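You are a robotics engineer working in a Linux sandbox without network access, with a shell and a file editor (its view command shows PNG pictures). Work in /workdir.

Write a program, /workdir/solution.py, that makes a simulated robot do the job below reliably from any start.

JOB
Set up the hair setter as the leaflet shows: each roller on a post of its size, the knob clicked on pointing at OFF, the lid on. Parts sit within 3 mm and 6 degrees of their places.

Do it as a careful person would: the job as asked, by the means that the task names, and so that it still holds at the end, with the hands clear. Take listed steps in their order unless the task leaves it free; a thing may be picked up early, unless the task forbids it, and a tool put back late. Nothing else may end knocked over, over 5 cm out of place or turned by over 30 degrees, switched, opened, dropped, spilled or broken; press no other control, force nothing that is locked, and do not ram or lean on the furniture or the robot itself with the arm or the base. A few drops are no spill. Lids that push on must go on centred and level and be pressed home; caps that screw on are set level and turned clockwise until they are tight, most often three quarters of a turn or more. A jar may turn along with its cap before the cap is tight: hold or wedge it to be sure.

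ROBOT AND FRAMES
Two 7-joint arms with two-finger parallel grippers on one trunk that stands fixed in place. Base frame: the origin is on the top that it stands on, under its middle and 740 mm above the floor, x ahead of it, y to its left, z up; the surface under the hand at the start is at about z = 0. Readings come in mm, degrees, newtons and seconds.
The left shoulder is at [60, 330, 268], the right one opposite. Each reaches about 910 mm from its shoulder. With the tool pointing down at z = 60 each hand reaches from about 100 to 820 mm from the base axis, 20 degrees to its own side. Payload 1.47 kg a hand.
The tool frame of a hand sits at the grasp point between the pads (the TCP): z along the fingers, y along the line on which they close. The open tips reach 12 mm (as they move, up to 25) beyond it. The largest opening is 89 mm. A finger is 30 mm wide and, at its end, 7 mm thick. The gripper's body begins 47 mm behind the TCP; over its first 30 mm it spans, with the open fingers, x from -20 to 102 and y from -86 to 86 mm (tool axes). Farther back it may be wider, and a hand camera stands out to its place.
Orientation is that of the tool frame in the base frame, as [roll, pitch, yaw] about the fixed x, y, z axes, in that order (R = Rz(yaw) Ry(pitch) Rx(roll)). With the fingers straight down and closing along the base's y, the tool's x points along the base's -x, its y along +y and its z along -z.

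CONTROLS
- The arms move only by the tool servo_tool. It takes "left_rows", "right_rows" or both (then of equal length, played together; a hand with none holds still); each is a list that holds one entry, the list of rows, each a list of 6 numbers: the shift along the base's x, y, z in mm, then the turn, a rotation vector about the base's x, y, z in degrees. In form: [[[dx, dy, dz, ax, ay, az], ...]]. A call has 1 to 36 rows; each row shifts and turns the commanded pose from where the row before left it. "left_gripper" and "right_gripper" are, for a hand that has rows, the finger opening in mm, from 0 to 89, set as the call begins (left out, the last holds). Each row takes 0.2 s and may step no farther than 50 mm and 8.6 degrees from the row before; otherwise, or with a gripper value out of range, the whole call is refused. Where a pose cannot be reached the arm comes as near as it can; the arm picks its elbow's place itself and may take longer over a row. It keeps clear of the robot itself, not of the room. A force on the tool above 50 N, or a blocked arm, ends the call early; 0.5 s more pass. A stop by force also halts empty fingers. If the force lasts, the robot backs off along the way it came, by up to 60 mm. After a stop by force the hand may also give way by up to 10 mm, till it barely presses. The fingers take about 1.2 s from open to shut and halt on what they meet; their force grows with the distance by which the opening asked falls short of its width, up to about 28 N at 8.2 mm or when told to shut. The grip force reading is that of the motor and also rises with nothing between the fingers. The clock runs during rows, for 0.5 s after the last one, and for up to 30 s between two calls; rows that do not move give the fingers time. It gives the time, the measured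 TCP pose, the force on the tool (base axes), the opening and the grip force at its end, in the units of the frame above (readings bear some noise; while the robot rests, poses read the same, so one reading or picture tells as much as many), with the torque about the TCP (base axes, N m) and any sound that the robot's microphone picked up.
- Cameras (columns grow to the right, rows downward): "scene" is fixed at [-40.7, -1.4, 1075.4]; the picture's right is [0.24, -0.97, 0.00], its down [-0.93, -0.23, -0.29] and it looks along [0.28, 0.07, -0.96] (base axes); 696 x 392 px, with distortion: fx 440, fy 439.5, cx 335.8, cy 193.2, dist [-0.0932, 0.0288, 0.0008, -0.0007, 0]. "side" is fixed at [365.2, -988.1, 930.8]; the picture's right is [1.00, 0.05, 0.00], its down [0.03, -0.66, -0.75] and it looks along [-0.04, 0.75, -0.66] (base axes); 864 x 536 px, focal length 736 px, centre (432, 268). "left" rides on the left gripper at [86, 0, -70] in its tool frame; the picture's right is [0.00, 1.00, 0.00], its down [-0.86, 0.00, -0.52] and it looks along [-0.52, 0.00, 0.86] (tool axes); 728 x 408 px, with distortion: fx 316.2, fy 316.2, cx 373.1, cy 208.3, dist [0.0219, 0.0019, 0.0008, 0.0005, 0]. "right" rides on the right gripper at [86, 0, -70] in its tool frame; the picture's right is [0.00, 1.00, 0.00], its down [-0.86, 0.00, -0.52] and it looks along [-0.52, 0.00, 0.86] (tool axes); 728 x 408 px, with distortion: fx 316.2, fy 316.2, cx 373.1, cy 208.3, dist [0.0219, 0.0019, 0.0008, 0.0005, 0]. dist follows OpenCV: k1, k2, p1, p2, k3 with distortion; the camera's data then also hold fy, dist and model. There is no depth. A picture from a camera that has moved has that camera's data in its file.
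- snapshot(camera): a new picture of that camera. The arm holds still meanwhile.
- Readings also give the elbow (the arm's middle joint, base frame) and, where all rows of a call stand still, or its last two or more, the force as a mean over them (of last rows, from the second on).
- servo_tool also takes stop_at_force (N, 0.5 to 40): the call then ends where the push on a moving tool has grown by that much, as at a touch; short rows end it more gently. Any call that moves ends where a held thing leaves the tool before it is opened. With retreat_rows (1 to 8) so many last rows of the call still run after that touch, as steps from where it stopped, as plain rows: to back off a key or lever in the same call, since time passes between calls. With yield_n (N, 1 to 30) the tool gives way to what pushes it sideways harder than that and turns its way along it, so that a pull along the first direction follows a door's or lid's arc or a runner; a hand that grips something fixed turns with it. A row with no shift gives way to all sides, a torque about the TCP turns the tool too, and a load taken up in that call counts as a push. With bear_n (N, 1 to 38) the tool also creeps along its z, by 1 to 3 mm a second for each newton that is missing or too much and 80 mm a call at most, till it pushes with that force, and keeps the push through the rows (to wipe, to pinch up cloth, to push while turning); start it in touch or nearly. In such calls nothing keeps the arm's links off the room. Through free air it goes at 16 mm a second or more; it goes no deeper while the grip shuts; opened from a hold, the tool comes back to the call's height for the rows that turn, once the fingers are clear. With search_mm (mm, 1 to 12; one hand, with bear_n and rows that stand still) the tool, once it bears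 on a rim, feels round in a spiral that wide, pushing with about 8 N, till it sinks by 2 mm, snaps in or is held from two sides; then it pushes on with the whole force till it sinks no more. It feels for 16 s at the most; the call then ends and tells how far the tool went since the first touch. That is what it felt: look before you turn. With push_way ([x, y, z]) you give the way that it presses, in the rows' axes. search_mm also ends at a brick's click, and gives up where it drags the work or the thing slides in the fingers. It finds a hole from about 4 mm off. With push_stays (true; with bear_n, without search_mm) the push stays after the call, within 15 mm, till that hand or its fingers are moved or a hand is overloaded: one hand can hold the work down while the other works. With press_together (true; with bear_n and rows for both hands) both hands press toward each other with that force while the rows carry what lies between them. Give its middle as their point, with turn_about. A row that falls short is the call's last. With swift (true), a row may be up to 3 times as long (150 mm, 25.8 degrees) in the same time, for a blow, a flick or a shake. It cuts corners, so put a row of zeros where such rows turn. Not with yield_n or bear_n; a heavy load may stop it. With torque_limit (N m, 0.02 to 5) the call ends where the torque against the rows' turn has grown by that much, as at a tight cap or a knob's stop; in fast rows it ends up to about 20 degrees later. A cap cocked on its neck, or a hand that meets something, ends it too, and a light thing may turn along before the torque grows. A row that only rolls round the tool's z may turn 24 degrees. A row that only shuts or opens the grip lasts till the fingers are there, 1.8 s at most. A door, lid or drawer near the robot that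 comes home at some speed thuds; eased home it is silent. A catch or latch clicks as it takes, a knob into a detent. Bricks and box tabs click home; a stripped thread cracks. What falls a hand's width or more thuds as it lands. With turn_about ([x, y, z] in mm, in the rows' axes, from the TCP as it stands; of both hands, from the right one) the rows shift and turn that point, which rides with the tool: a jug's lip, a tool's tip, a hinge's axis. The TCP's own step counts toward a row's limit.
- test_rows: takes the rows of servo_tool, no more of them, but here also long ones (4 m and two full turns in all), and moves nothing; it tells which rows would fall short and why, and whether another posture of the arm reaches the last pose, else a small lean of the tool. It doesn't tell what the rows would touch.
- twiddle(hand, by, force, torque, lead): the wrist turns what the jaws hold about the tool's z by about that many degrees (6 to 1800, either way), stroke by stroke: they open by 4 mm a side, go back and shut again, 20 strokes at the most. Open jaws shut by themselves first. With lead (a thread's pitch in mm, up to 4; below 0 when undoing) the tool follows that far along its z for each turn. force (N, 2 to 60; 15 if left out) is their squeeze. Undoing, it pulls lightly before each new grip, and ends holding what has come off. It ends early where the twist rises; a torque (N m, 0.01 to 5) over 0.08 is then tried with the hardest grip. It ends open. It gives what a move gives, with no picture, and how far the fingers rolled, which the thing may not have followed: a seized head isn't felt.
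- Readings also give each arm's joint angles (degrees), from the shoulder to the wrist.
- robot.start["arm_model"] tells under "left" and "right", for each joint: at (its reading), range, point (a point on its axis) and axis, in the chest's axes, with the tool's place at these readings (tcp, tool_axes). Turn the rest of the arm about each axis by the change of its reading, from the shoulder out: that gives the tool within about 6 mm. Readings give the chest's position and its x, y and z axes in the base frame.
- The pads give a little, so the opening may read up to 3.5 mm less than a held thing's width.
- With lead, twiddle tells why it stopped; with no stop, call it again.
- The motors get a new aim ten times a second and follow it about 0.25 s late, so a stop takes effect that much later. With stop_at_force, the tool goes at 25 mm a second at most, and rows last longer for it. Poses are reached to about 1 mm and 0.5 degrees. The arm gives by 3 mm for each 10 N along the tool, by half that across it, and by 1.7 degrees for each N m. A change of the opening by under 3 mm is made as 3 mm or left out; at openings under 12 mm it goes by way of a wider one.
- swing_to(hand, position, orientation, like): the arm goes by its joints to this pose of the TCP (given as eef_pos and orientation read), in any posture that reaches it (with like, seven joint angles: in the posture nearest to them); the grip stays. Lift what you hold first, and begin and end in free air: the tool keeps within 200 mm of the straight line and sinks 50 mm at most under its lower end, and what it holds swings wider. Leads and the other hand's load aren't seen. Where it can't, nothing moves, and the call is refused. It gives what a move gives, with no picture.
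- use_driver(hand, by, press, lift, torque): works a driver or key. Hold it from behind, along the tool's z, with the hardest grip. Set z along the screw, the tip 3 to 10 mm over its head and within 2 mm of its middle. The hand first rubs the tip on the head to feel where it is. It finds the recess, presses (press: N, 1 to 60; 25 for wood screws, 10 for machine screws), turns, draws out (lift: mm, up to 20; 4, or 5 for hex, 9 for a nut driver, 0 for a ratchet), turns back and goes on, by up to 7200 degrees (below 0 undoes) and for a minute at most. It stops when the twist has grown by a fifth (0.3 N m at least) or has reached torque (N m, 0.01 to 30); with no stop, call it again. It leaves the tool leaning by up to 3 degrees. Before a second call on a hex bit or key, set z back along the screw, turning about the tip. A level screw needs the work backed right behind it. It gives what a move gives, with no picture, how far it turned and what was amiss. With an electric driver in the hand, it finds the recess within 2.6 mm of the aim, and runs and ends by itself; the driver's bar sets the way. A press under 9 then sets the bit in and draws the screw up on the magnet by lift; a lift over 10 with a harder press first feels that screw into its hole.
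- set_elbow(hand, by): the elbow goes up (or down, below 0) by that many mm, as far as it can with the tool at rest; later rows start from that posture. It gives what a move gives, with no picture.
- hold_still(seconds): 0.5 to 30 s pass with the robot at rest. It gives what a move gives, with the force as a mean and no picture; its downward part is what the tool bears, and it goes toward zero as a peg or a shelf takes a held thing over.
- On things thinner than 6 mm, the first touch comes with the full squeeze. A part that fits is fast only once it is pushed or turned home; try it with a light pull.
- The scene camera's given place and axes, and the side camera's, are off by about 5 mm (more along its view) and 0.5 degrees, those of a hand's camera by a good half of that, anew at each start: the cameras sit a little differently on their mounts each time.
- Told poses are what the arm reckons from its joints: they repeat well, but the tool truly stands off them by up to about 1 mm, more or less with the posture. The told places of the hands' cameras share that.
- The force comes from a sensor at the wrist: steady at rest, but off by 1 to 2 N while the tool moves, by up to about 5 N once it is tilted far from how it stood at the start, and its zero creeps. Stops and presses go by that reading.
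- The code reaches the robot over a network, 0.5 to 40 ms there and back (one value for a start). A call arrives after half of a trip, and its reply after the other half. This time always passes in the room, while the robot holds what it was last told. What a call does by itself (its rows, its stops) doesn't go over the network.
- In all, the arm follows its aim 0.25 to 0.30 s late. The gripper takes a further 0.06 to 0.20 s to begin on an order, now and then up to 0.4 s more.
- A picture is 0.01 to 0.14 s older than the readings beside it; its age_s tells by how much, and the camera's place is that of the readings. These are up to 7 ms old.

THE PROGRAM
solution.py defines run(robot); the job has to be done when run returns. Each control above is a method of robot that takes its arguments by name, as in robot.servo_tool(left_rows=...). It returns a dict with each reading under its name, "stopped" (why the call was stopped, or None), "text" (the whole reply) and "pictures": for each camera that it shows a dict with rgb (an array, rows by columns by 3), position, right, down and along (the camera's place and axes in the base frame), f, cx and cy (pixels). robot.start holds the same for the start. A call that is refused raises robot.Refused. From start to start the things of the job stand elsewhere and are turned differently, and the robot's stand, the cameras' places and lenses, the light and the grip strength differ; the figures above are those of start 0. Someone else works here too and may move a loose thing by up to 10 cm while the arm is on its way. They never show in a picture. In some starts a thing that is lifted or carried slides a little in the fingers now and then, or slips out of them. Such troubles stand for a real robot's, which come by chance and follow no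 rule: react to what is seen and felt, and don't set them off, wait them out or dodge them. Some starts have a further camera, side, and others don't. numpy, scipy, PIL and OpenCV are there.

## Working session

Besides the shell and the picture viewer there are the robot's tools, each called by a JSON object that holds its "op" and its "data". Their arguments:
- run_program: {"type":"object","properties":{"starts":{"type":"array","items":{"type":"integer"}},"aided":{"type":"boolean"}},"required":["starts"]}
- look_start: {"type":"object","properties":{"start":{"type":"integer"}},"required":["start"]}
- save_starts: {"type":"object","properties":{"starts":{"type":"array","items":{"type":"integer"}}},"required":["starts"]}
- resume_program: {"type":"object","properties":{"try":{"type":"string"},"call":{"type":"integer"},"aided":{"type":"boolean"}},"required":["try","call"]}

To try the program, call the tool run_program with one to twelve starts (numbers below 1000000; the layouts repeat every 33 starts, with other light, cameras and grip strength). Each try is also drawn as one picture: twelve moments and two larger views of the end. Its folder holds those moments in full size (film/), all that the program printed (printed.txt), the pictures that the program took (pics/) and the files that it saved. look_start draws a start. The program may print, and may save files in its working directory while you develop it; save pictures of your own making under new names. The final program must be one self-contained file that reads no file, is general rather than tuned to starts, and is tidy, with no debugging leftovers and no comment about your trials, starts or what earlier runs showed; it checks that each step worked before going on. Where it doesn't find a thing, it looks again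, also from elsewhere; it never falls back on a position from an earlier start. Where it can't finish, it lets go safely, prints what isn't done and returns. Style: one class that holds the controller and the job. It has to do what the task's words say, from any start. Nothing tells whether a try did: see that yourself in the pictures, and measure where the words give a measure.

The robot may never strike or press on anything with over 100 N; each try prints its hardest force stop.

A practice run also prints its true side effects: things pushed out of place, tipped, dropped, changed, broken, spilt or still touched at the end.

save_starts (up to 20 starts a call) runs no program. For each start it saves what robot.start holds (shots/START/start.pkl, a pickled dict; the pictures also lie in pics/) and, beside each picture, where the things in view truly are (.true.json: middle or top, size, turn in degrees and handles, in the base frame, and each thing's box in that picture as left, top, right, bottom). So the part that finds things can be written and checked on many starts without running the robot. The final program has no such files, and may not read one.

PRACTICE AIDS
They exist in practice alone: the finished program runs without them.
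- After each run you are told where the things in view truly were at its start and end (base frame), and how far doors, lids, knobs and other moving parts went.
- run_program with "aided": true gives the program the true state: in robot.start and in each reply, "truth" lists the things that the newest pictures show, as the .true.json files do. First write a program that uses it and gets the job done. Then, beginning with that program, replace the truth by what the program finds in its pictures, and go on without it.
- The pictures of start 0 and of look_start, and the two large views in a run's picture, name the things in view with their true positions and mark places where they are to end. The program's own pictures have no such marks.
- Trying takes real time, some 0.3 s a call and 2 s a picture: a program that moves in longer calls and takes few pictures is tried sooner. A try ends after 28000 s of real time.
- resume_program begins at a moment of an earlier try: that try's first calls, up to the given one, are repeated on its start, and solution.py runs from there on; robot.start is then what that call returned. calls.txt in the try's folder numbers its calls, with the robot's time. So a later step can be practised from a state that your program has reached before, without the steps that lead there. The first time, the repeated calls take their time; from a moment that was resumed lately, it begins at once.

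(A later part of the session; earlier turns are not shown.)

```bash
cd /workdir && ls && cat build.sh && wc -l src/* && cat src/f_job.py
```

```text
an.py
build.sh
bundle.py
cal_tail.py
cam0.py
coll.py
core.py
dbg_tail.py
dv.py
ex2_tail.py
ex_tail.py
fake.py
kin0.py
lib0.py
logs.py
mont.py
mp.py
pics
plotlay.py
rec.py
runs
shots
solution.py
src
start0
sub.py
t1.py
t10.py
t11.py
t12.py
t2.py
t3.py
t4.py
t5.py
t6.py
t7.py
t8.py
t9.py
tmp
trouble.py
truth.py
zero.py
#!/bin/bash
# build.sh [dev-tail files]: solution.py from the parts; core.py is the importable copy
cd /workdir; cat src/[a-z]_*.py > core.py; cat core.py "$@" > solution.py
  259 src/a_geom.py
  109 src/b_things.py
  225 src/c_vision.py
  299 src/d_fit.py
  205 src/e_plan.py
  545 src/f_job.py
 1642 total
# ---------------------------------------------------------------- the job

CAMERA_IN_TOOL = make_pose([85.5, 0, -70.5], rot('y', -31) @ rot('z', 90))
LOOKOUTS = ((300, 250), (300, -250), (400, 90), (400, -90), (280, 480), (280, -480))
SURFACE = [solid(np.eye(4), (-2000, 2000), (-2000, 2000), (-100, 0))]
UNKNOWN_ROOM = [solid(np.eye(4), (0, 900), (-900, 900), (0, 110)), solid(np.eye(4), (520, 900), (-900, 900), (0, 280))]
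NAMES = {'knob': 'knob', 'holder': 'clip holder', 'lid': 'lid', **{kind: kind + ' roller' for kind in ROLLERS}}


class HairSetterJob:
    """Holds what is known of the table, moves the arms and works through the leaflet."""

    def __init__(self, robot):
        self.robot, self.state = robot, robot.start
        self.mounts, self.tones = {}, {}
        self.room, self.table, self.setter = UNKNOWN_ROOM, None, None
        self.things, self.load, self.clicked = [], None, False
        self.way, self.shunned = None, []

    # ------------------------------------------------------------ readings and moves

    def call(self, control, **arguments):
        """Uses a control, keeps its readings and tells why it was stopped, if it was."""
        self.state = getattr(self.robot, control)(**arguments)
        load = self.load
        if load and not self.grips(load.hand, load.width):
            self.load = None
            raise RuntimeError(f'the {NAMES[load.kind]} has left the fingers')
        return self.state['stopped']

    def tool(self, hand):
        axes = Rotation.from_euler('xyz', self.state[hand + '_orientation'], degrees=True).as_matrix()
        return make_pose(self.state[hand + '_eef_pos'], axes)

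    def joints(self, hand):
        return np.array(self.state[hand + '_joint angles']) * joint_signs(hand)

    def opening(self, hand):
        return self.state[hand + '_opening']

    def grips(self, hand, width):
        return abs(self.opening(hand) - width + 1) < 4

    def heard_snap(self):
        return any(line.startswith('heard') and 'snap' in line for line in self.state['text'].splitlines())

    def rows(self, hand, goals):
        rows = []
        for start, goal in zip([self.tool(hand), *goals], goals):
            step = step_between(start, goal)
            count = int(max(length(step[:3]) / 35, length(step[3:]) / 8)) + 1
            rows += [(step / count).tolist()] * count
        return rows

    def move(self, hand, goals, rest=0, opening=None, **limits):
        """Goes in straight lines through the tool poses, then rests for so many rows. Only limits may stop it."""
        arguments = {hand + '_rows': [self.rows(hand, goals) + [[0.] * 6] * rest]}
        if opening is not None:
            arguments[hand + '_gripper'] = float(opening)
        if self.call('servo_tool', **arguments, **limits) and not limits:
            raise RuntimeError('a move was stopped')

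    def set_fingers(self, hand, opening):
        if abs(self.opening(hand) - opening) > 1:
            self.move(hand, [], rest=2, opening=opening)

    def travel(self, hand, goal):
        """Swings the arm to a posture, round all that is known. Tells whether there was a way."""
        spheres = hand_spheres(self.opening(hand))
        if self.load and self.load.hand == hand:
            outline = carry(self.load.held, thing_outline(self.load.kind))
            spheres = np.r_[spheres, np.c_[outline, np.ones(len(outline))]]
        legs = route(self.space(hand), spheres, self.joints(hand), goal)
        for joints in legs or []:
            if swing_time(self.joints(hand), joints) > .01:
                tool = link_poses(hand, joints)[7]
                angles = Rotation.from_matrix(tool[:3, :3]).as_euler('xyz', degrees=True)
                if self.call('swing_to', hand=hand, position=tool[:3, 3].tolist(), orientation=angles.tolist(),
                             like=(joints * joint_signs(hand)).tolist()):
                    raise RuntimeError('the arm was stopped on its way')
        return legs is not None

    def park(self, hand):
        return swing_time(self.joints(hand), PARKED) < .1 or self.travel(hand, PARKED)

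    def hover(self, way, opening=None):
        """Brings the hand to the upper end of a way, with the other arm parked."""
        self.way = way
        self.park(other_hand(way.hand))
        if opening is not None:
            self.set_fingers(way.hand, opening)
        if not self.travel(way.hand, way.joints):
            raise RuntimeError('the arm has no free way')
        self.move(way.hand, way.path[-1:], rest=1)

    def adopt(self, path, opening, but=None):
        """Makes a corrected path that of the present way, if the hand has room on it and the arm reaches."""
        hand = self.way.hand
        space = self.space(hand, but)
        trail, kept_up = follow(hand, space.joints[None], path[::-1])
        clear = (kept_up.all() and np.min(arm_gaps(space, link_poses(hand, trail))) > 4
                 and sphere_gaps(path, hand_spheres(opening), space.solids + TRUNK).min() > -.5)
        if clear and 'fall short' in self.robot.test_rows(**{hand + '_rows': [self.rows(hand, path[(7, 4, 0),])]})['text']:
            raise RuntimeError('the arm does not reach')
        if clear:
            self.way.path = path
        return clear

    def back_off(self):
        """Goes up along what is left of the present way."""
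        if self.way:
            above = [pose for pose in self.way.path[(3, 4, 7),] if pose[2, 3] > self.tool(self.way.hand)[2, 3] + 8]
            if above:
                self.move(self.way.hand, above, rest=1)

    # ------------------------------------------------------------ what stands where

    def thing_solids(self, but=None):
        return [body for thing in self.things if thing is not but for body in thing_solids(thing)]

    def screens(self, but=None):
        """The setter and all things except that one."""
        return ([] if self.setter is None else setter_solids(self.setter)) + self.thing_solids(but)

    def space(self, hand, but=None, other_parked=False):
        """What planning needs to know for one arm."""
        other = other_hand(hand)
        links = link_poses(other, PARKED if other_parked else self.joints(other))
        middles, radii = body_spheres(other, links)
        fingers = carry(links[7], [[0, 30, -15], [0, -30, -15]])
        shunned = [way.joints for way in self.shunned if way.hand == hand]
        return Record(hand=hand, joints=self.joints(hand), solids=SURFACE + self.room + self.screens(but),
                      other_arm=(np.r_[middles, fingers], np.r_[radii, 45, 45]),
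                      toll=3 * swing_time(self.joints(other), PARKED) + 5 * len(shunned), shunned=shunned)

    def spaces(self, but=None):
        return [self.space(hand, but, other_parked=True) for hand in HANDS]

    def neighbours(self, thing, reach):
        return [other for other in self.things
                if other is not thing and other.place is None and length((other.pose - thing.pose)[:2, 3]) < reach]

    def home(self, kind, place):
        return levelled(self.setter @ places(kind)[place])

    def open_places(self, kind):
        taken = {thing.place for thing in self.things if thing.kind == kind}
        return [place for place in range(PARTS[kind].count) if place not in taken]

    def targets(self, kind):
        return [self.home(kind, place) for place in self.open_places(kind)]

    def resting_poses(self, thing, lean):
        """Poses, upright or lying, on free parts of the table other than where the thing is."""
        points = ground((180, 520), (-640, 641), 20, 25).reshape(-1, 3)
        size = np.hypot(*LID_HALF) if thing.kind == 'lid' else 35
        room = distance(points, self.room + self.screens(thing) + TRUNK, size + 110) - size
        free = (room > 8) & on_top(self.table, points, size + 60) & (length((points - thing.pose[:3, 3])[:, :2]) > 70)
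        worth, chosen = room - .12 * length(points - [340, 0, 25]), []
        while free.any() and len(chosen) < 4:
            chosen.append(points[free][worth[free].argmax()])
            free &= length(points - chosen[-1]) > 150
        return [leaning_pose(thing.kind, point[:2], lean, yaw) for point in chosen for yaw in (YAWS[::6] if lean else [0])]

    # ------------------------------------------------------------ looking

    def look(self, hand):
        """A picture of the hand's camera, in which the arms and their load are hidden."""
        view = make_view(self.robot.snapshot(camera=hand)['pictures'][hand])
        view.pose = view.pose @ self.mounts.get(hand, np.eye(4))
        view.tool, view.opening = self.tool(hand), self.opening(hand)
        for arm in HANDS:
            spheres = hand_spheres(self.opening(arm))
            hide_spheres(view, arm_spheres(arm, link_poses(arm, self.joints(arm))), ARM_SPHERES[:, 4] + 8)
            hide_spheres(view, carry(self.tool(arm), spheres[:, :3]), spheres[:, 3] + (1.5 if arm == hand else 10))
        if self.load:
            pose = self.tool(self.load.hand) @ self.load.held
            view = without(view, thing_solids(Record(kind=self.load.kind, pose=pose))[:1], 2)
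        if hand not in self.tones:
            self.tones[hand] = table_tone(view)
        sort_colours(view, self.tones[hand])
        return view

    def look_down(self, x, y):
        """Two pictures from high over a point, with the fingers open and nearly shut; none if there is no way."""
        hand, camera = HANDS[y < 0], make_pose([x, y, 620], rot('z', 90) @ DOWN)
        if self.load and self.load.hand == hand:
            return [self.look(hand)]
        options = postures(hand, camera @ np.linalg.inv(CAMERA_IN_TOOL))[0][:2]
        if not any(self.travel(hand, joints) for joints in options):
            if self.load or not (self.park(other_hand(hand)) and any(self.travel(hand, joints) for joints in options)):
                return []
        views = []
        for opening in (89, 16):
            self.move(hand, [], rest=2, opening=opening)
            views.append(self.look(hand))
        if hand not in self.mounts:
            self.calibrate(hand, views)
        return views

    def calibrate(self, hand, views):
        """Finds how the camera truly sits on its mount, from where it sees the fingers."""
        told, bare, spread = views[0].pose, [unmasked(view) for view in views], (6, 6, 6, .2, .2, .4)
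        pose = search_level(bare[1:], told, finger_shape, [], 11, 0)
        for some in (bare[1:], bare):
            pose = fit_shape(some, make_pose(pose[:3, 3], told[:3, :3]), finger_shape, [], spread).pose
        self.mounts[hand] = np.linalg.inv(pose) @ told
        for view in views:
            view.pose = view.pose @ self.mounts[hand]

    def survey(self):
        """Looks the table over, from more and more places while something is missing."""
        views = []
        for number, lookout in enumerate(LOOKOUTS):
            fresh = self.look_down(*lookout)
            views += [without(view, TRUNK[:-1], 4) for view in fresh]
            if number and fresh and self.take_stock(views):
                return
        if self.setter is None:
            raise RuntimeError('the setter is not to be seen')

    def take_stock(self, views):
        """Finds the room, the setter and the things. Tells whether all are there."""
        if self.load:
            return self.locate_setter(views)
        if self.setter is None:
            self.table = find_table(views)
        leaflet = find_leaflet(views, self.table)
        views = [without(view, leaflet, 0) for view in views]
        if not self.locate_setter(views):
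            return False
        self.room = wall_solids(self.table) + (leaflet or UNKNOWN_ROOM[1:])
        self.things = [thing for thing in self.things if thing.place is not None and not self.has_gone(views, thing)]
        found = find_things(views, self.table, self.screens(), self.missing())
        unsure = [thing for thing in found if thing.kind != 'lid' and self.shunned and not thing.sure]
        self.things += [thing for thing in found if not any(thing is other for other in unsure)]
        for kind in ORDER:
            while self.missing()[kind] and self.find_stray(views, kind):
                pass
        for thing in unsure:
            if self.missing()[thing.kind] and distance(carry(thing.pose, [10 * UP]), self.thing_solids())[0] > 8:
                self.things.append(thing)
        return leaflet and not any(self.missing().values())

    def find_stray(self, views, kind):
        """Looks for a thing that doesn't stand on the table: at its places, then anywhere. Tells if it found one."""
        def unexplained(some):
            known = self.screens() if PARTS[kind].colour == 'brown' else self.thing_solids()
            return [without(view, known, 4) for view in some]
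        pose = next((pose for pose in self.targets(kind) if shows_at(unexplained(views) if kind in ROLLERS else views, kind, pose)), None)
        spot = colour_spot(unexplained(views), kind, self.table) if pose is None and kind != 'lid' else None
        near = [] if spot is None else self.look_round(spot)
        if near:
            spot = colour_spot(unexplained(near), kind, self.table, *(spot[:2, None] + (-90, 90)))
        if near and spot is not None:
            fit = fit_fallen(near, kind, spot, self.screens() + TRUNK)
            pose = fit.pose if is_sound(fit) else None
        if pose is not None:
            self.things.append(Record(kind=kind, pose=pose, place=None))
        return pose is not None

    def look_round(self, spot):
        """Slanting pictures of a spot from near by, from up to three sides."""
        hand = HANDS[int(spot[1] < 0)]
        self.park(other_hand(hand))
        self.set_fingers(hand, 89)
        tools = make_pose([*spot[:2], 185], rot('z', YAWS[::2]) @ DOWN) @ make_pose([90 - .7 * spot[2], 0, 0])
        options = [(yaw, joints) for yaw, tool in zip(YAWS[::2], tools) for joints in postures(hand, tool)[0][:1]]
        views = []
        while options and len(views) < 3:
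            options.sort(key=lambda option: swing_time(self.joints(hand), option[1]))
            yaw, joints = options.pop(0)
            if self.travel(hand, joints):
                views.append(self.look(hand))
                options = [option for option in options if abs(wrap(option[0] - yaw, 180)) > 45]
        return views

    def missing(self):
        return {kind: PARTS[kind].count - sum(thing.kind == kind for thing in self.things) for kind in ORDER}

    def has_gone(self, views, thing):
        """Whether the views show that a roller or the holder is no longer where it was."""
        covered = any(other.kind == 'lid' and other.pose[2, 3] > 20 for other in self.things)
        share = colour_share(views, thing.kind, thing.pose, self.screens(thing) + TRUNK)
        return PARTS[thing.kind].colour != 'brown' and not covered and share is not None and share < .1

    def locate_setter(self, views):
        guesses = [find_setter(views, self.table)] + ([] if self.setter is None else [self.setter])
        return any(self.fit_setter(view, guess) for guess in guesses
                   for view in sorted(views, key=lambda view: length((view.pose - guess)[:3, 3])))

    def fit_setter(self, view, guess):
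        """Corrects the setter's pose, and those of the things on it. Tells whether it stands near the guess."""
        def screens(pose):
            placed = [Record(kind=thing.kind, pose=pose @ places(thing.kind)[thing.place])
                      for thing in self.things if thing.place is not None and thing.kind != 'lid']
            return setter_solids(pose)[1:] + [body for thing in placed for body in thing_solids(thing)]
        guess = make_pose(guess[:3, 3] * [1, 1, 0], rot('z', yaw_of(guess)))
        guess = search_level([view], guess, setter_shape, screens(guess), 9, 3)
        fit = fit_shape([view], guess, setter_shape, screens(guess), (2, 2, 1, .3, .3, 1))
        if not is_sound(fit) or fit.doubt[:2].max() > 1:
            return False
        self.setter = fit.pose
        for thing in self.things:
            if thing.place is not None:
                thing.pose = self.home(thing.kind, thing.place)
        return True

    def inspect(self, hand, thing):
        """Corrects the poses of a loose thing and its neighbours."""
        view = self.look(hand)
        fit = fit_either_way([view], thing.kind, thing.pose, self.screens(thing) + TRUNK)
        if not is_sound(fit):
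            raise RuntimeError(f'a {NAMES[thing.kind]} is not where it was')
        thing.pose = fit.pose
        for other in self.neighbours(thing, 230):
            fit = fit_thing([view], other.kind, other.pose, self.screens(other) + TRUNK)
            if is_sound(fit, .75) and fit.doubt[:2].max() < .5:
                other.pose = fit.pose
            elif self.has_gone([view], other) and not self.shunned:
                raise RuntimeError(f'a {NAMES[other.kind]} is not where it was')

    def align(self, hand):
        """Corrects the poses of the setter and of the load in the fingers."""
        view = self.look(hand)
        fit = fit_held(view, self.load.kind, self.load.held)
        if is_sound(fit):
            self.load.held = np.linalg.inv(view.tool) @ fit.pose
        if not self.fit_setter(view, self.setter):
            raise RuntimeError('the setter is not where it was')

    def confirm(self, hand, thing):
        """Checks that a thing sits at its place. If not, it counts as loose again."""
        view = self.look(hand)
        if not self.fit_setter(view, self.setter):
            raise RuntimeError('the setter is not where it was')
        fit = fit_thing([view], thing.kind, thing.pose, self.screens(thing)[1:], (2, 2, 3, 1, 1, 4))
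        off = step_between(thing.pose, fit.pose)
        lean, turn = {'lid': (1.6, 3), 'knob': (4, 3.5)}.get(thing.kind, (4, 180))
        if is_sound(fit) and length(off[:2]) < 2.5 and abs(off[2]) < 3 and length(off[3:5]) < lean and abs(off[5]) <= turn:
            return True
        thing.pose, thing.place = fit.pose if is_sound(fit) else thing.pose, None
        return False

    # ------------------------------------------------------------ taking and putting

    def detours(self, things):
        """Plans that leave one of the things better placed: upright, or else lying in the open, or else unhindered."""
        for thing in things + [other for thing in things for other in self.neighbours(thing, 110)]:
            lean = lean_of(thing.pose)
            options = [(end_grips, 90 if lean > 115 else 0)] + [(side_grips, 90)] * (30 < lean < 150).item()
            for grip_sets, goal_lean in options:
                yield plan_transfer(self.spaces(thing), thing, grip_sets(thing), self.resting_poses(thing, goal_lean), 1)

    def choose(self, kind):
        """Plans which thing to take, and how. Also tells whether it goes straight home."""
        loose = [thing for thing in self.things if thing.kind == kind and thing.place is None]
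        if not loose:
            raise RuntimeError(f'a {NAMES[kind]} is not to be seen')
        fallen = [thing for thing in loose if lean_of(thing.pose) > 25]
        plan = next(filter(None, self.detours(fallen)), None)
        if plan:
            return plan, False
        plan = cheapest(plan_transfer(self.spaces(thing), thing, end_grips(thing), self.targets(kind), PARTS[kind].period)
                        for thing in loose if lean_of(thing.pose) <= 25)
        if plan:
            return plan, True
        plan = next(filter(None, self.detours(loose)), None)
        if plan:
            return plan, False
        raise RuntimeError(f'there is no way to bring a {NAMES[kind]} home')

    def fetch(self, kind):
        """Takes the thing that is next, and lifts it."""
        for _ in range(4):
            plan, direct = self.choose(kind)
            thing, way, hand, wide = plan.thing, plan.way, plan.way.hand, plan.width + TAKE_PLAY
            planned, path = thing.pose, way.path
            self.hover(way, wide)
            self.inspect(hand, thing)
            if (length(step_between(planned, thing.pose)[3:]) < 10
                    and self.adopt(axis_change(planned, thing.pose) @ path, wide, thing)):
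                break
        else:
            raise RuntimeError(f'the fingers have no room round a {NAMES[thing.kind]}')
        self.move(hand, way.path[(7, 4, 3),], rest=1)
        self.inspect(hand, thing)
        if thing.pose[:3, 2] @ planned[:3, 2] < .9:
            raise RuntimeError(f'a {NAMES[thing.kind]} lies the other way round')
        way.path = axis_change(planned, thing.pose) @ path
        self.move(hand, way.path[(3, 0),], stop_at_force=4)
        if length((self.tool(hand) - way.path[0])[:3, 3]) > 3:
            raise RuntimeError('the fingers have met something')
        self.set_fingers(hand, plan.width - 10)
        if not self.grips(hand, plan.width):
            self.set_fingers(hand, wide)
            raise RuntimeError(f'the fingers have missed the {NAMES[thing.kind]}')
        into_tool = np.linalg.inv(self.tool(hand))
        centred = shifted(into_tool @ thing.pose, [0, -(into_tool @ way.path[0])[1, 3], 0])
        self.load = Record(hand=hand, kind=thing.kind, width=plan.width, held=centred, pose=thing.pose,
                           detour=[] if direct else plan.targets)
        self.things = [other for other in self.things if other is not thing]
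        self.clicked &= thing.kind != 'knob'
        self.back_off()

    def let_go(self, pose, place=None):
        """Opens the fingers round the load, which has this pose, and goes up."""
        load, self.load = self.load, None
        self.things.append(Record(kind=load.kind, pose=pose, place=place))
        self.set_fingers(load.hand, load.width + PUT_PLAY)
        self.back_off()

    def deliver(self):
        """Brings the load home. Tells whether it sits there."""
        hand, kind = self.load.hand, self.load.kind
        part = PARTS[kind]
        near = part.entry - part.seat + 20
        for attempt in range(4):
            plan = plan_put(self.space(hand), self.load, self.targets(kind), part.period)
            if not plan:
                break
            place = self.open_places(kind)[plan.index]

            def goal():
                return self.home(kind, place) @ plan.turn @ np.linalg.inv(self.load.held)
            self.hover(plan.way)
            self.align(hand)
            if not self.adopt(way_out(goal(), plan.way.path[-1, 2, 3], False), self.load.width + PUT_PLAY):
                continue
            self.move(hand, [plan.way.path[-1], shifted(goal(), UP * near)], rest=1)
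            self.align(hand)
            seated = self.seat(hand, goal(), near, feel=attempt > 0)
            plan.way.path = way_out(self.tool(hand), plan.way.path[-1, 2, 3], False)
            if seated:
                self.let_go(self.home(kind, place), place)
                return self.confirm(hand, self.things[-1])
            self.back_off()
        self.set_down()
        return False

    def seat(self, hand, goal, near, feel):
        """Lowers the load into its place: till it touches, then yielding, then feeling round. Tells if it is in."""
        part = PARTS[self.load.kind]
        half_way = (part.entry - part.seat) / 2

        def short():
            self.clicked |= self.load.kind == 'knob' and self.heard_snap()
            return self.tool(hand)[2, 3] - goal[2, 3]
        self.move(hand, [shifted(goal, UP * (near - 6)), shifted(goal, UP * -4)], stop_at_force=5)
        if short() > 1.5:
            self.move(hand, [shifted(self.tool(hand), UP * (-4 - short()))], stop_at_force=9, yield_n=2)
        if short() > half_way and feel:
            self.move(hand, [], rest=5, bear_n=10, search_mm=5, push_way=[0, 0, -1])
        return short() < half_way

    def set_down(self):
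        """Puts the load on a free part of the table, or else back where it was."""
        load = self.load
        for targets in (load.detour or self.resting_poses(load, 0), [load.pose]):
            plan = plan_put(self.space(load.hand), load, targets, 1)
            if plan:
                self.hover(plan.way)
                if not self.adopt(plan.way.path, load.width + PUT_PLAY):
                    continue
                self.move(load.hand, [plan.way.path[3]])
                self.move(load.hand, [shifted(plan.way.path[0], UP * -5)], stop_at_force=3)
                self.let_go(unrolled(targets[plan.index] @ plan.turn))
                return
        raise RuntimeError(f'there is no room to set the {NAMES[load.kind]} down')

    def click_knob(self):
        """Presses the knob home with the shut fingers, once it is seen to point at OFF. Tells whether it clicked."""
        knob = next(thing for thing in self.things if thing.kind == 'knob')
        plan = plan_press(self.spaces(knob), knob.pose)
        if not plan:
            raise RuntimeError('no hand reaches the knob')
        way, hand, local_path = plan.way, plan.way.hand, np.linalg.inv(knob.pose) @ plan.way.path
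        self.hover(way, 0)
        self.move(hand, [way.path[3]], rest=1)
        if self.confirm(hand, knob):
            way.path = knob.pose @ local_path
            self.move(hand, [way.path[2], shifted(way.path[0], UP * -4)], stop_at_force=4)
            for force in (22, 38):
                if not self.heard_snap():
                    self.move(hand, [], rest=12, bear_n=force, yield_n=3, push_way=[0, 0, -1])
            self.clicked = self.heard_snap()
        self.back_off()
        return self.clicked

    # ------------------------------------------------------------ the leaflet

    def steps_left(self):
        return [kind for kind in ORDER if self.open_places(kind) or kind == 'knob' and not self.clicked]

    def step(self):
        """Does what comes next. Tells whether that brought the job on."""
        if not self.load:
            kind = self.steps_left()[0]
            if not self.open_places(kind):
                return self.click_knob()
            self.fetch(kind)
        if self.load.detour:
            self.set_down()
            return False
        return self.deliver()

    def work(self):
        for hand in HANDS:
            self.move(hand, [shifted(self.tool(hand), UP * (420 - self.tool(hand)[2, 3]))])
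        surveyed, setbacks = False, 0
        for _ in range(80):
            if not self.steps_left() or setbacks > 11:
                break
            setbacks += 1
            try:
                if not surveyed:
                    self.back_off()
                    self.way = None
                    self.survey()
                    surveyed = not self.load
                if self.step():
                    setbacks, self.shunned = 0, []
            except (RuntimeError, self.robot.Refused) as trouble:
                print(f'Looking again: {trouble}.')
                surveyed = False
                self.shunned += [self.way] if self.way else []
        self.finish()

    def finish(self):
        """Leaves the hands empty and clear, and tells what isn't done."""
        try:
            self.back_off()
            if self.load:
                self.set_down()
            for hand in HANDS:
                self.park(hand)
        except (RuntimeError, self.robot.Refused) as trouble:
            print(f'The hands are not clear: {trouble}.')
        for kind in self.steps_left():
            count = len(self.open_places(kind))
            print(f'Not done: {count} x {NAMES[kind]} not in place.' if count else 'Not done: the knob has not clicked.')


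def run(robot):
    HairSetterJob(robot).work()
```

```bash
cd /workdir && cat src/e_plan.py
```

```text
# ---------------------------------------------------------------- planning

YAWS = np.arange(0, 360, 15)
TILTS = (0, 15, -15, 30, -30, 45, -45, 60, -60)
PAD = 8.
TAKE_PLAY, PUT_PLAY = 14, 6
CARRY_HEIGHT = 138.
PARKED = np.array([0., -40, 0, 65, 0, 100, 0])
HAND_BODY = hand_spheres(0)[-15:]


def body_spheres(hand, links):
    """Middles and radii of the spheres round an arm and its gripper's body."""
    middles = np.concatenate([arm_spheres(hand, links), carry(links[..., 7, :, :], HAND_BODY[:, :3])], -2)
    return middles, np.r_[ARM_SPHERES[:, 4], HAND_BODY[:, 3]]


def sphere_gaps(tools, spheres, solids):
    """How far spheres that ride on the tool keep from the solids."""
    return (distance(carry(tools, spheres[:, :3]), solids) - spheres[:, 3]).min(-1)


def arm_gaps(space, links):
    """How far the arm keeps from the robot itself, and from all else."""
    middles, radii = body_spheres(space.hand, links)
    link = np.r_[ARM_LINK, np.full(len(HAND_BODY), 7)]

    def some(first, last):
        chosen = (link >= first) & (link <= last)
        return middles[..., chosen, :], radii[chosen]

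    def gap(solids, first, last):
        at, size = some(first, last)
        return (distance(at, solids, 130) - size).min(-1)
    own = np.min([gap(TRUNK, 2, 7), gap_between(*some(2, 7), *space.other_arm),
                  gap_between(*some(4, 7), *some(0, 1)), gap_between(*some(7, 7), *some(2, 3))], 0)
    return own, gap(space.solids, 1, 5)


def all_round(grip, width, toll):
    """A set of grips: a tool pose in a thing's frame, turned about the thing's axis by each of the yaws."""
    return Record(poses=make_pose(axes=rot('z', YAWS)) @ grip, width=width, toll=toll)


def end_grips(thing):
    """Sets of grips on a thing's top end (on its other end, if that is up), ever more tilted from its axis."""
    part, lean = PARTS[thing.kind], lean_of(thing.pose)
    for tilt in TILTS:
        pad = make_pose(UP * (part.height - part.depth + PAD), DOWN @ rot('y', tilt))
        corners = carry(pad, [[15, 0, PAD], [-15, 0, PAD]])
        off_table = [0, 0, max(0, 4 - corners[:, 2].min())]
        if lean > 50:
            off_table[0] = -np.sign(tilt) * max(0, np.abs(corners[:, 0]).max() + 3 - part.radius)
        grip = shifted(pad @ make_pose([0, 0, PAD - tip_reach(2 * part.radius)]), off_table)
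        yield all_round(flipped(thing.kind) @ grip if lean > 115 else grip, 2 * part.radius,
                        abs(abs(tilt) - 50) if lean > 50 else abs(tilt) * (.6 + abs(tilt) / 75))


def side_grips(thing):
    """Sets of grips square to a lying thing's axis: across it, or else by its two ends."""
    part = PARTS[thing.kind]
    for turn, shift in product((0, 180, 90, 270), (0, -1, 1)):
        width, step = (part.height, 9) if turn % 180 else (2 * part.radius, part.height / 3)
        tips = make_pose([min(part.radius - 3.5, 10), 0, part.height / 2], rot('y', 90) @ rot('z', turn))
        yield all_round(tips @ make_pose([shift * step, 0, -tip_reach(width)]), width, turn % 180 / 9 + 5 * abs(shift))


def way_out(goals, height, slanted):
    """Tool poses that lead from goals up to a height, at first straight up or back along the fingers."""
    back = -goals[..., :3, 2] if slanted else UP
    corner = shifted(goals, 60 * back)
    rise = np.maximum(height - corner[..., 2, 3], 10)[..., None] * UP
    return np.stack([shifted(goals, far * back) for far in (0, 10, 20, 35, 60)]
                    + [shifted(corner, share * rise) for share in (.3, .6, 1)], -3)


def approaches(space, paths, spheres, outline):
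    """For each path the best posture at its upper end and a cost, or None where arm, hand or load won't pass."""
    gaps = sphere_gaps(paths, spheres, space.solids + TRUNK)
    moved = outline + (paths[:, 1:] - paths[:, :1])[:, :, None, :3, 3]
    load_gaps = distance(moved, space.solids + TRUNK).min((1, 2))
    trunk_gaps = sphere_gaps(paths, spheres, TRUNK)
    passable = (gaps.min(-1) > .5) & (gaps[:, -1] > 20) & (load_gaps > 0) & (trunk_gaps[:, -1] > 30)
    costs = (3 * np.maximum(9 - gaps.min(-1), 0) + np.maximum(10 - load_gaps, 0)
             + np.maximum(30 - trunk_gaps.min(-1), 0)
             + np.maximum(25 - sphere_gaps(paths, HAND_BODY, space.solids).min(-1), 0))
    found = [(k, *entry) for k in np.flatnonzero(passable) for entry in zip(*postures(space.hand, paths[k, 0]))]
    best = [None] * len(paths)
    if not found:
        return best
    index, joints, aside = map(np.array, zip(*found))
    trails, kept_up = follow(space.hand, joints, np.swapaxes(paths[index][:, (0, 3, 4, 6, 7)], 0, 1))
    own, other = arm_gaps(space, link_poses(space.hand, trails))
    passes = kept_up & (own.min(1) > 8) & (own[:, -1] > 25) & (other.min(1) > 18)
    strain = np.maximum(15 - np.minimum(trails - JOINT_LOW, JOINT_HIGH - trails).min((1, 2)), 0)
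    total = (costs[index] + .2 * aside + strain + .7 * np.maximum(70 - trails[..., 3].min(1), 0)
             + .6 * np.maximum(45 - np.minimum(own, other).min(1), 0)
             + sum(20 * (np.abs(trails[:, -1] - posture).max(1) < 20) for posture in space.shunned))
    for k in np.flatnonzero(passes):
        if best[index[k]] is None or total[k] < best[index[k]].cost:
            best[index[k]] = Record(hand=space.hand, path=paths[index[k]], joints=trails[k, -1], cost=total[k])
    return best


def visits(space, kind, frame, local_grips, opening, may_slant=False):
    """The best approach for each grip on a thing that has, or is to get, the frame's pose."""
    outline = carry(frame, thing_outline(kind))
    spheres = hand_spheres(opening)
    height = max(200, CARRY_HEIGHT + local_grips[0, 2, 3])
    fitting = sphere_gaps(local_grips, spheres, thing_solids(Record(kind=kind, pose=np.eye(4)))) > -.5
    ways = [approaches(space, way_out(frame @ local_grips, height, slanted), spheres, outline)
            for slanted in {False, may_slant}]
    return [cheapest(pair) if fits else None for fits, *pair in zip(fitting, *ways)]


def cheapest(options):
    return min(filter(None, options), key=lambda option: option.cost, default=None)


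def swing_time(start, goal):
    return np.abs(goal - start).max(-1) / 45


def swing_gaps(space, spheres, start, goal):
    """How far arm, hand and load keep from the robot itself and from all else, step by step along a swing."""
    links = link_poses(space.hand, np.linspace(start, goal, int(swing_time(start, goal) * 18) + 3))
    own, other = arm_gaps(space, links)
    tools = links[:, 7]
    own = np.min([own, sphere_gaps(tools, spheres, TRUNK),
                  gap_between(carry(tools, spheres[:, :3]), spheres[:, 3], *space.other_arm)], 0)
    return np.c_[own, np.minimum(other, sphere_gaps(tools, spheres, space.solids))]


def swing_legs(hand, start, goal):
    """Splits a swing into legs on which the tool neither strays nor sinks much."""
    tcp = link_poses(hand, np.linspace(start, goal, 15))[:, 7, :3, 3]
    if length(tcp - np.linspace(tcp[0], tcp[-1], 15)).max() < 150 and tcp[:, 2].min() > tcp[::14, 2].min() - 30:
        return [goal]
    return swing_legs(hand, start, (start + goal) / 2) + swing_legs(hand, (start + goal) / 2, goal)


def route(space, spheres, start, goal):
    """Postures to swing through, one after the other, or None."""
    gaps = swing_gaps(space, spheres, start, goal)
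    if gaps[-1].min() < 12:
        return None
    wanted = np.min([(40, 22), gaps[0] - 2, gaps[-1] - 2], 0)
    if (gaps > wanted).all():
        return swing_legs(space.hand, start, goal)
    chance = np.random.default_rng(0)
    vias = start + chance.uniform(-.1, 1.1, (3000, 7)) * (goal - start) + chance.normal(0, 20, (3000, 7))
    links, ends = link_poses(space.hand, vias), link_poses(space.hand, [start, goal])
    sound = (in_range(vias) & (links[:, 7, 2, 2] < ends[:, 7, 2, 2].max() + .15) & (links[:, 7, 2, 3] > 200)
             & (links[:, 3, 2, 3] > np.minimum(links[:, 7, 2, 3] + 20, 520)) & (vias[:, 5] > 20) & (vias[:, 3] > 45))
    vias = vias[sound]
    for via in vias[np.argsort(length(vias - start) + length(goal - vias) - .3 * links[sound, 7, 2, 3])][:300:2]:
        if all((swing_gaps(space, spheres, end, via) > np.minimum((40, 22), at_end - 2)).all()
               for end, at_end in ((start, gaps[0]), (goal, gaps[-1]))):
            return swing_legs(space.hand, start, via) + swing_legs(space.hand, via, goal)
    return None


def plan_transfer(spaces, thing, grip_sets, targets, period):
    """The cheapest way to take the thing so that the same hand can put it at one of the targets, or None."""
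    best = Record(cost=np.inf)
    for grips, space in product(sorted(grip_sets, key=lambda grips: grips.toll), spaces):
        toll = space.toll + grips.toll
        if toll + 15 > best.cost:
            continue
        takes = visits(space, thing.kind, thing.pose, grips.poses, grips.width + TAKE_PLAY, grips.toll > 0)
        for target in targets:
            if toll + min([take.cost for take in takes if take], default=np.inf) + 12 >= best.cost:
                break
            puts = visits(space, thing.kind, target, grips.poses, grips.width + PUT_PLAY)
            for (i, take), (j, put) in product(enumerate(takes), enumerate(puts)):
                if take and put and (YAWS[i] - YAWS[j]) % period == 0:
                    cost = (toll + take.cost + put.cost + 2 * swing_time(space.joints, take.joints)
                            + 3 * swing_time(take.joints, put.joints))
                    if cost < best.cost:
                        best = Record(cost=cost, thing=thing, way=take, width=grips.width, targets=targets)
    return best if best.cost < np.inf else None


def plan_put(space, load, targets, period):
    """The cheapest way to bring what a hand holds to one of the targets, or None."""
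    turns = make_pose(axes=rot('z', YAWS[YAWS % period == 0]))
    grips = turns @ np.linalg.inv(load.held)
    return cheapest(Record(cost=way.cost + 3 * swing_time(space.joints, way.joints), way=way, index=index, turn=turn)
                    for index, target in enumerate(targets)
                    for way, turn in zip(visits(space, load.kind, target, grips, load.width + PUT_PLAY), turns) if way)


def plan_press(spaces, pose):
    """The cheapest way to set the shut finger tips on the knob, or else their edge on its middle; or None."""
    part = PARTS['knob']
    for tilt in TILTS[:5]:
        touch = make_pose(UP * part.height, DOWN @ rot('y', tilt)) @ make_pose([14 * np.sign(tilt), 0, -tip_reach(0)])
        touches = make_pose(axes=rot('z', YAWS)) @ touch
        plan = cheapest(Record(cost=space.toll + way.cost + 6 * swing_time(space.joints, way.joints), way=way)
                        for space in spaces for way in visits(space, 'knob', pose, touches, 0) if way)
        if plan:
            return plan
    return None
```

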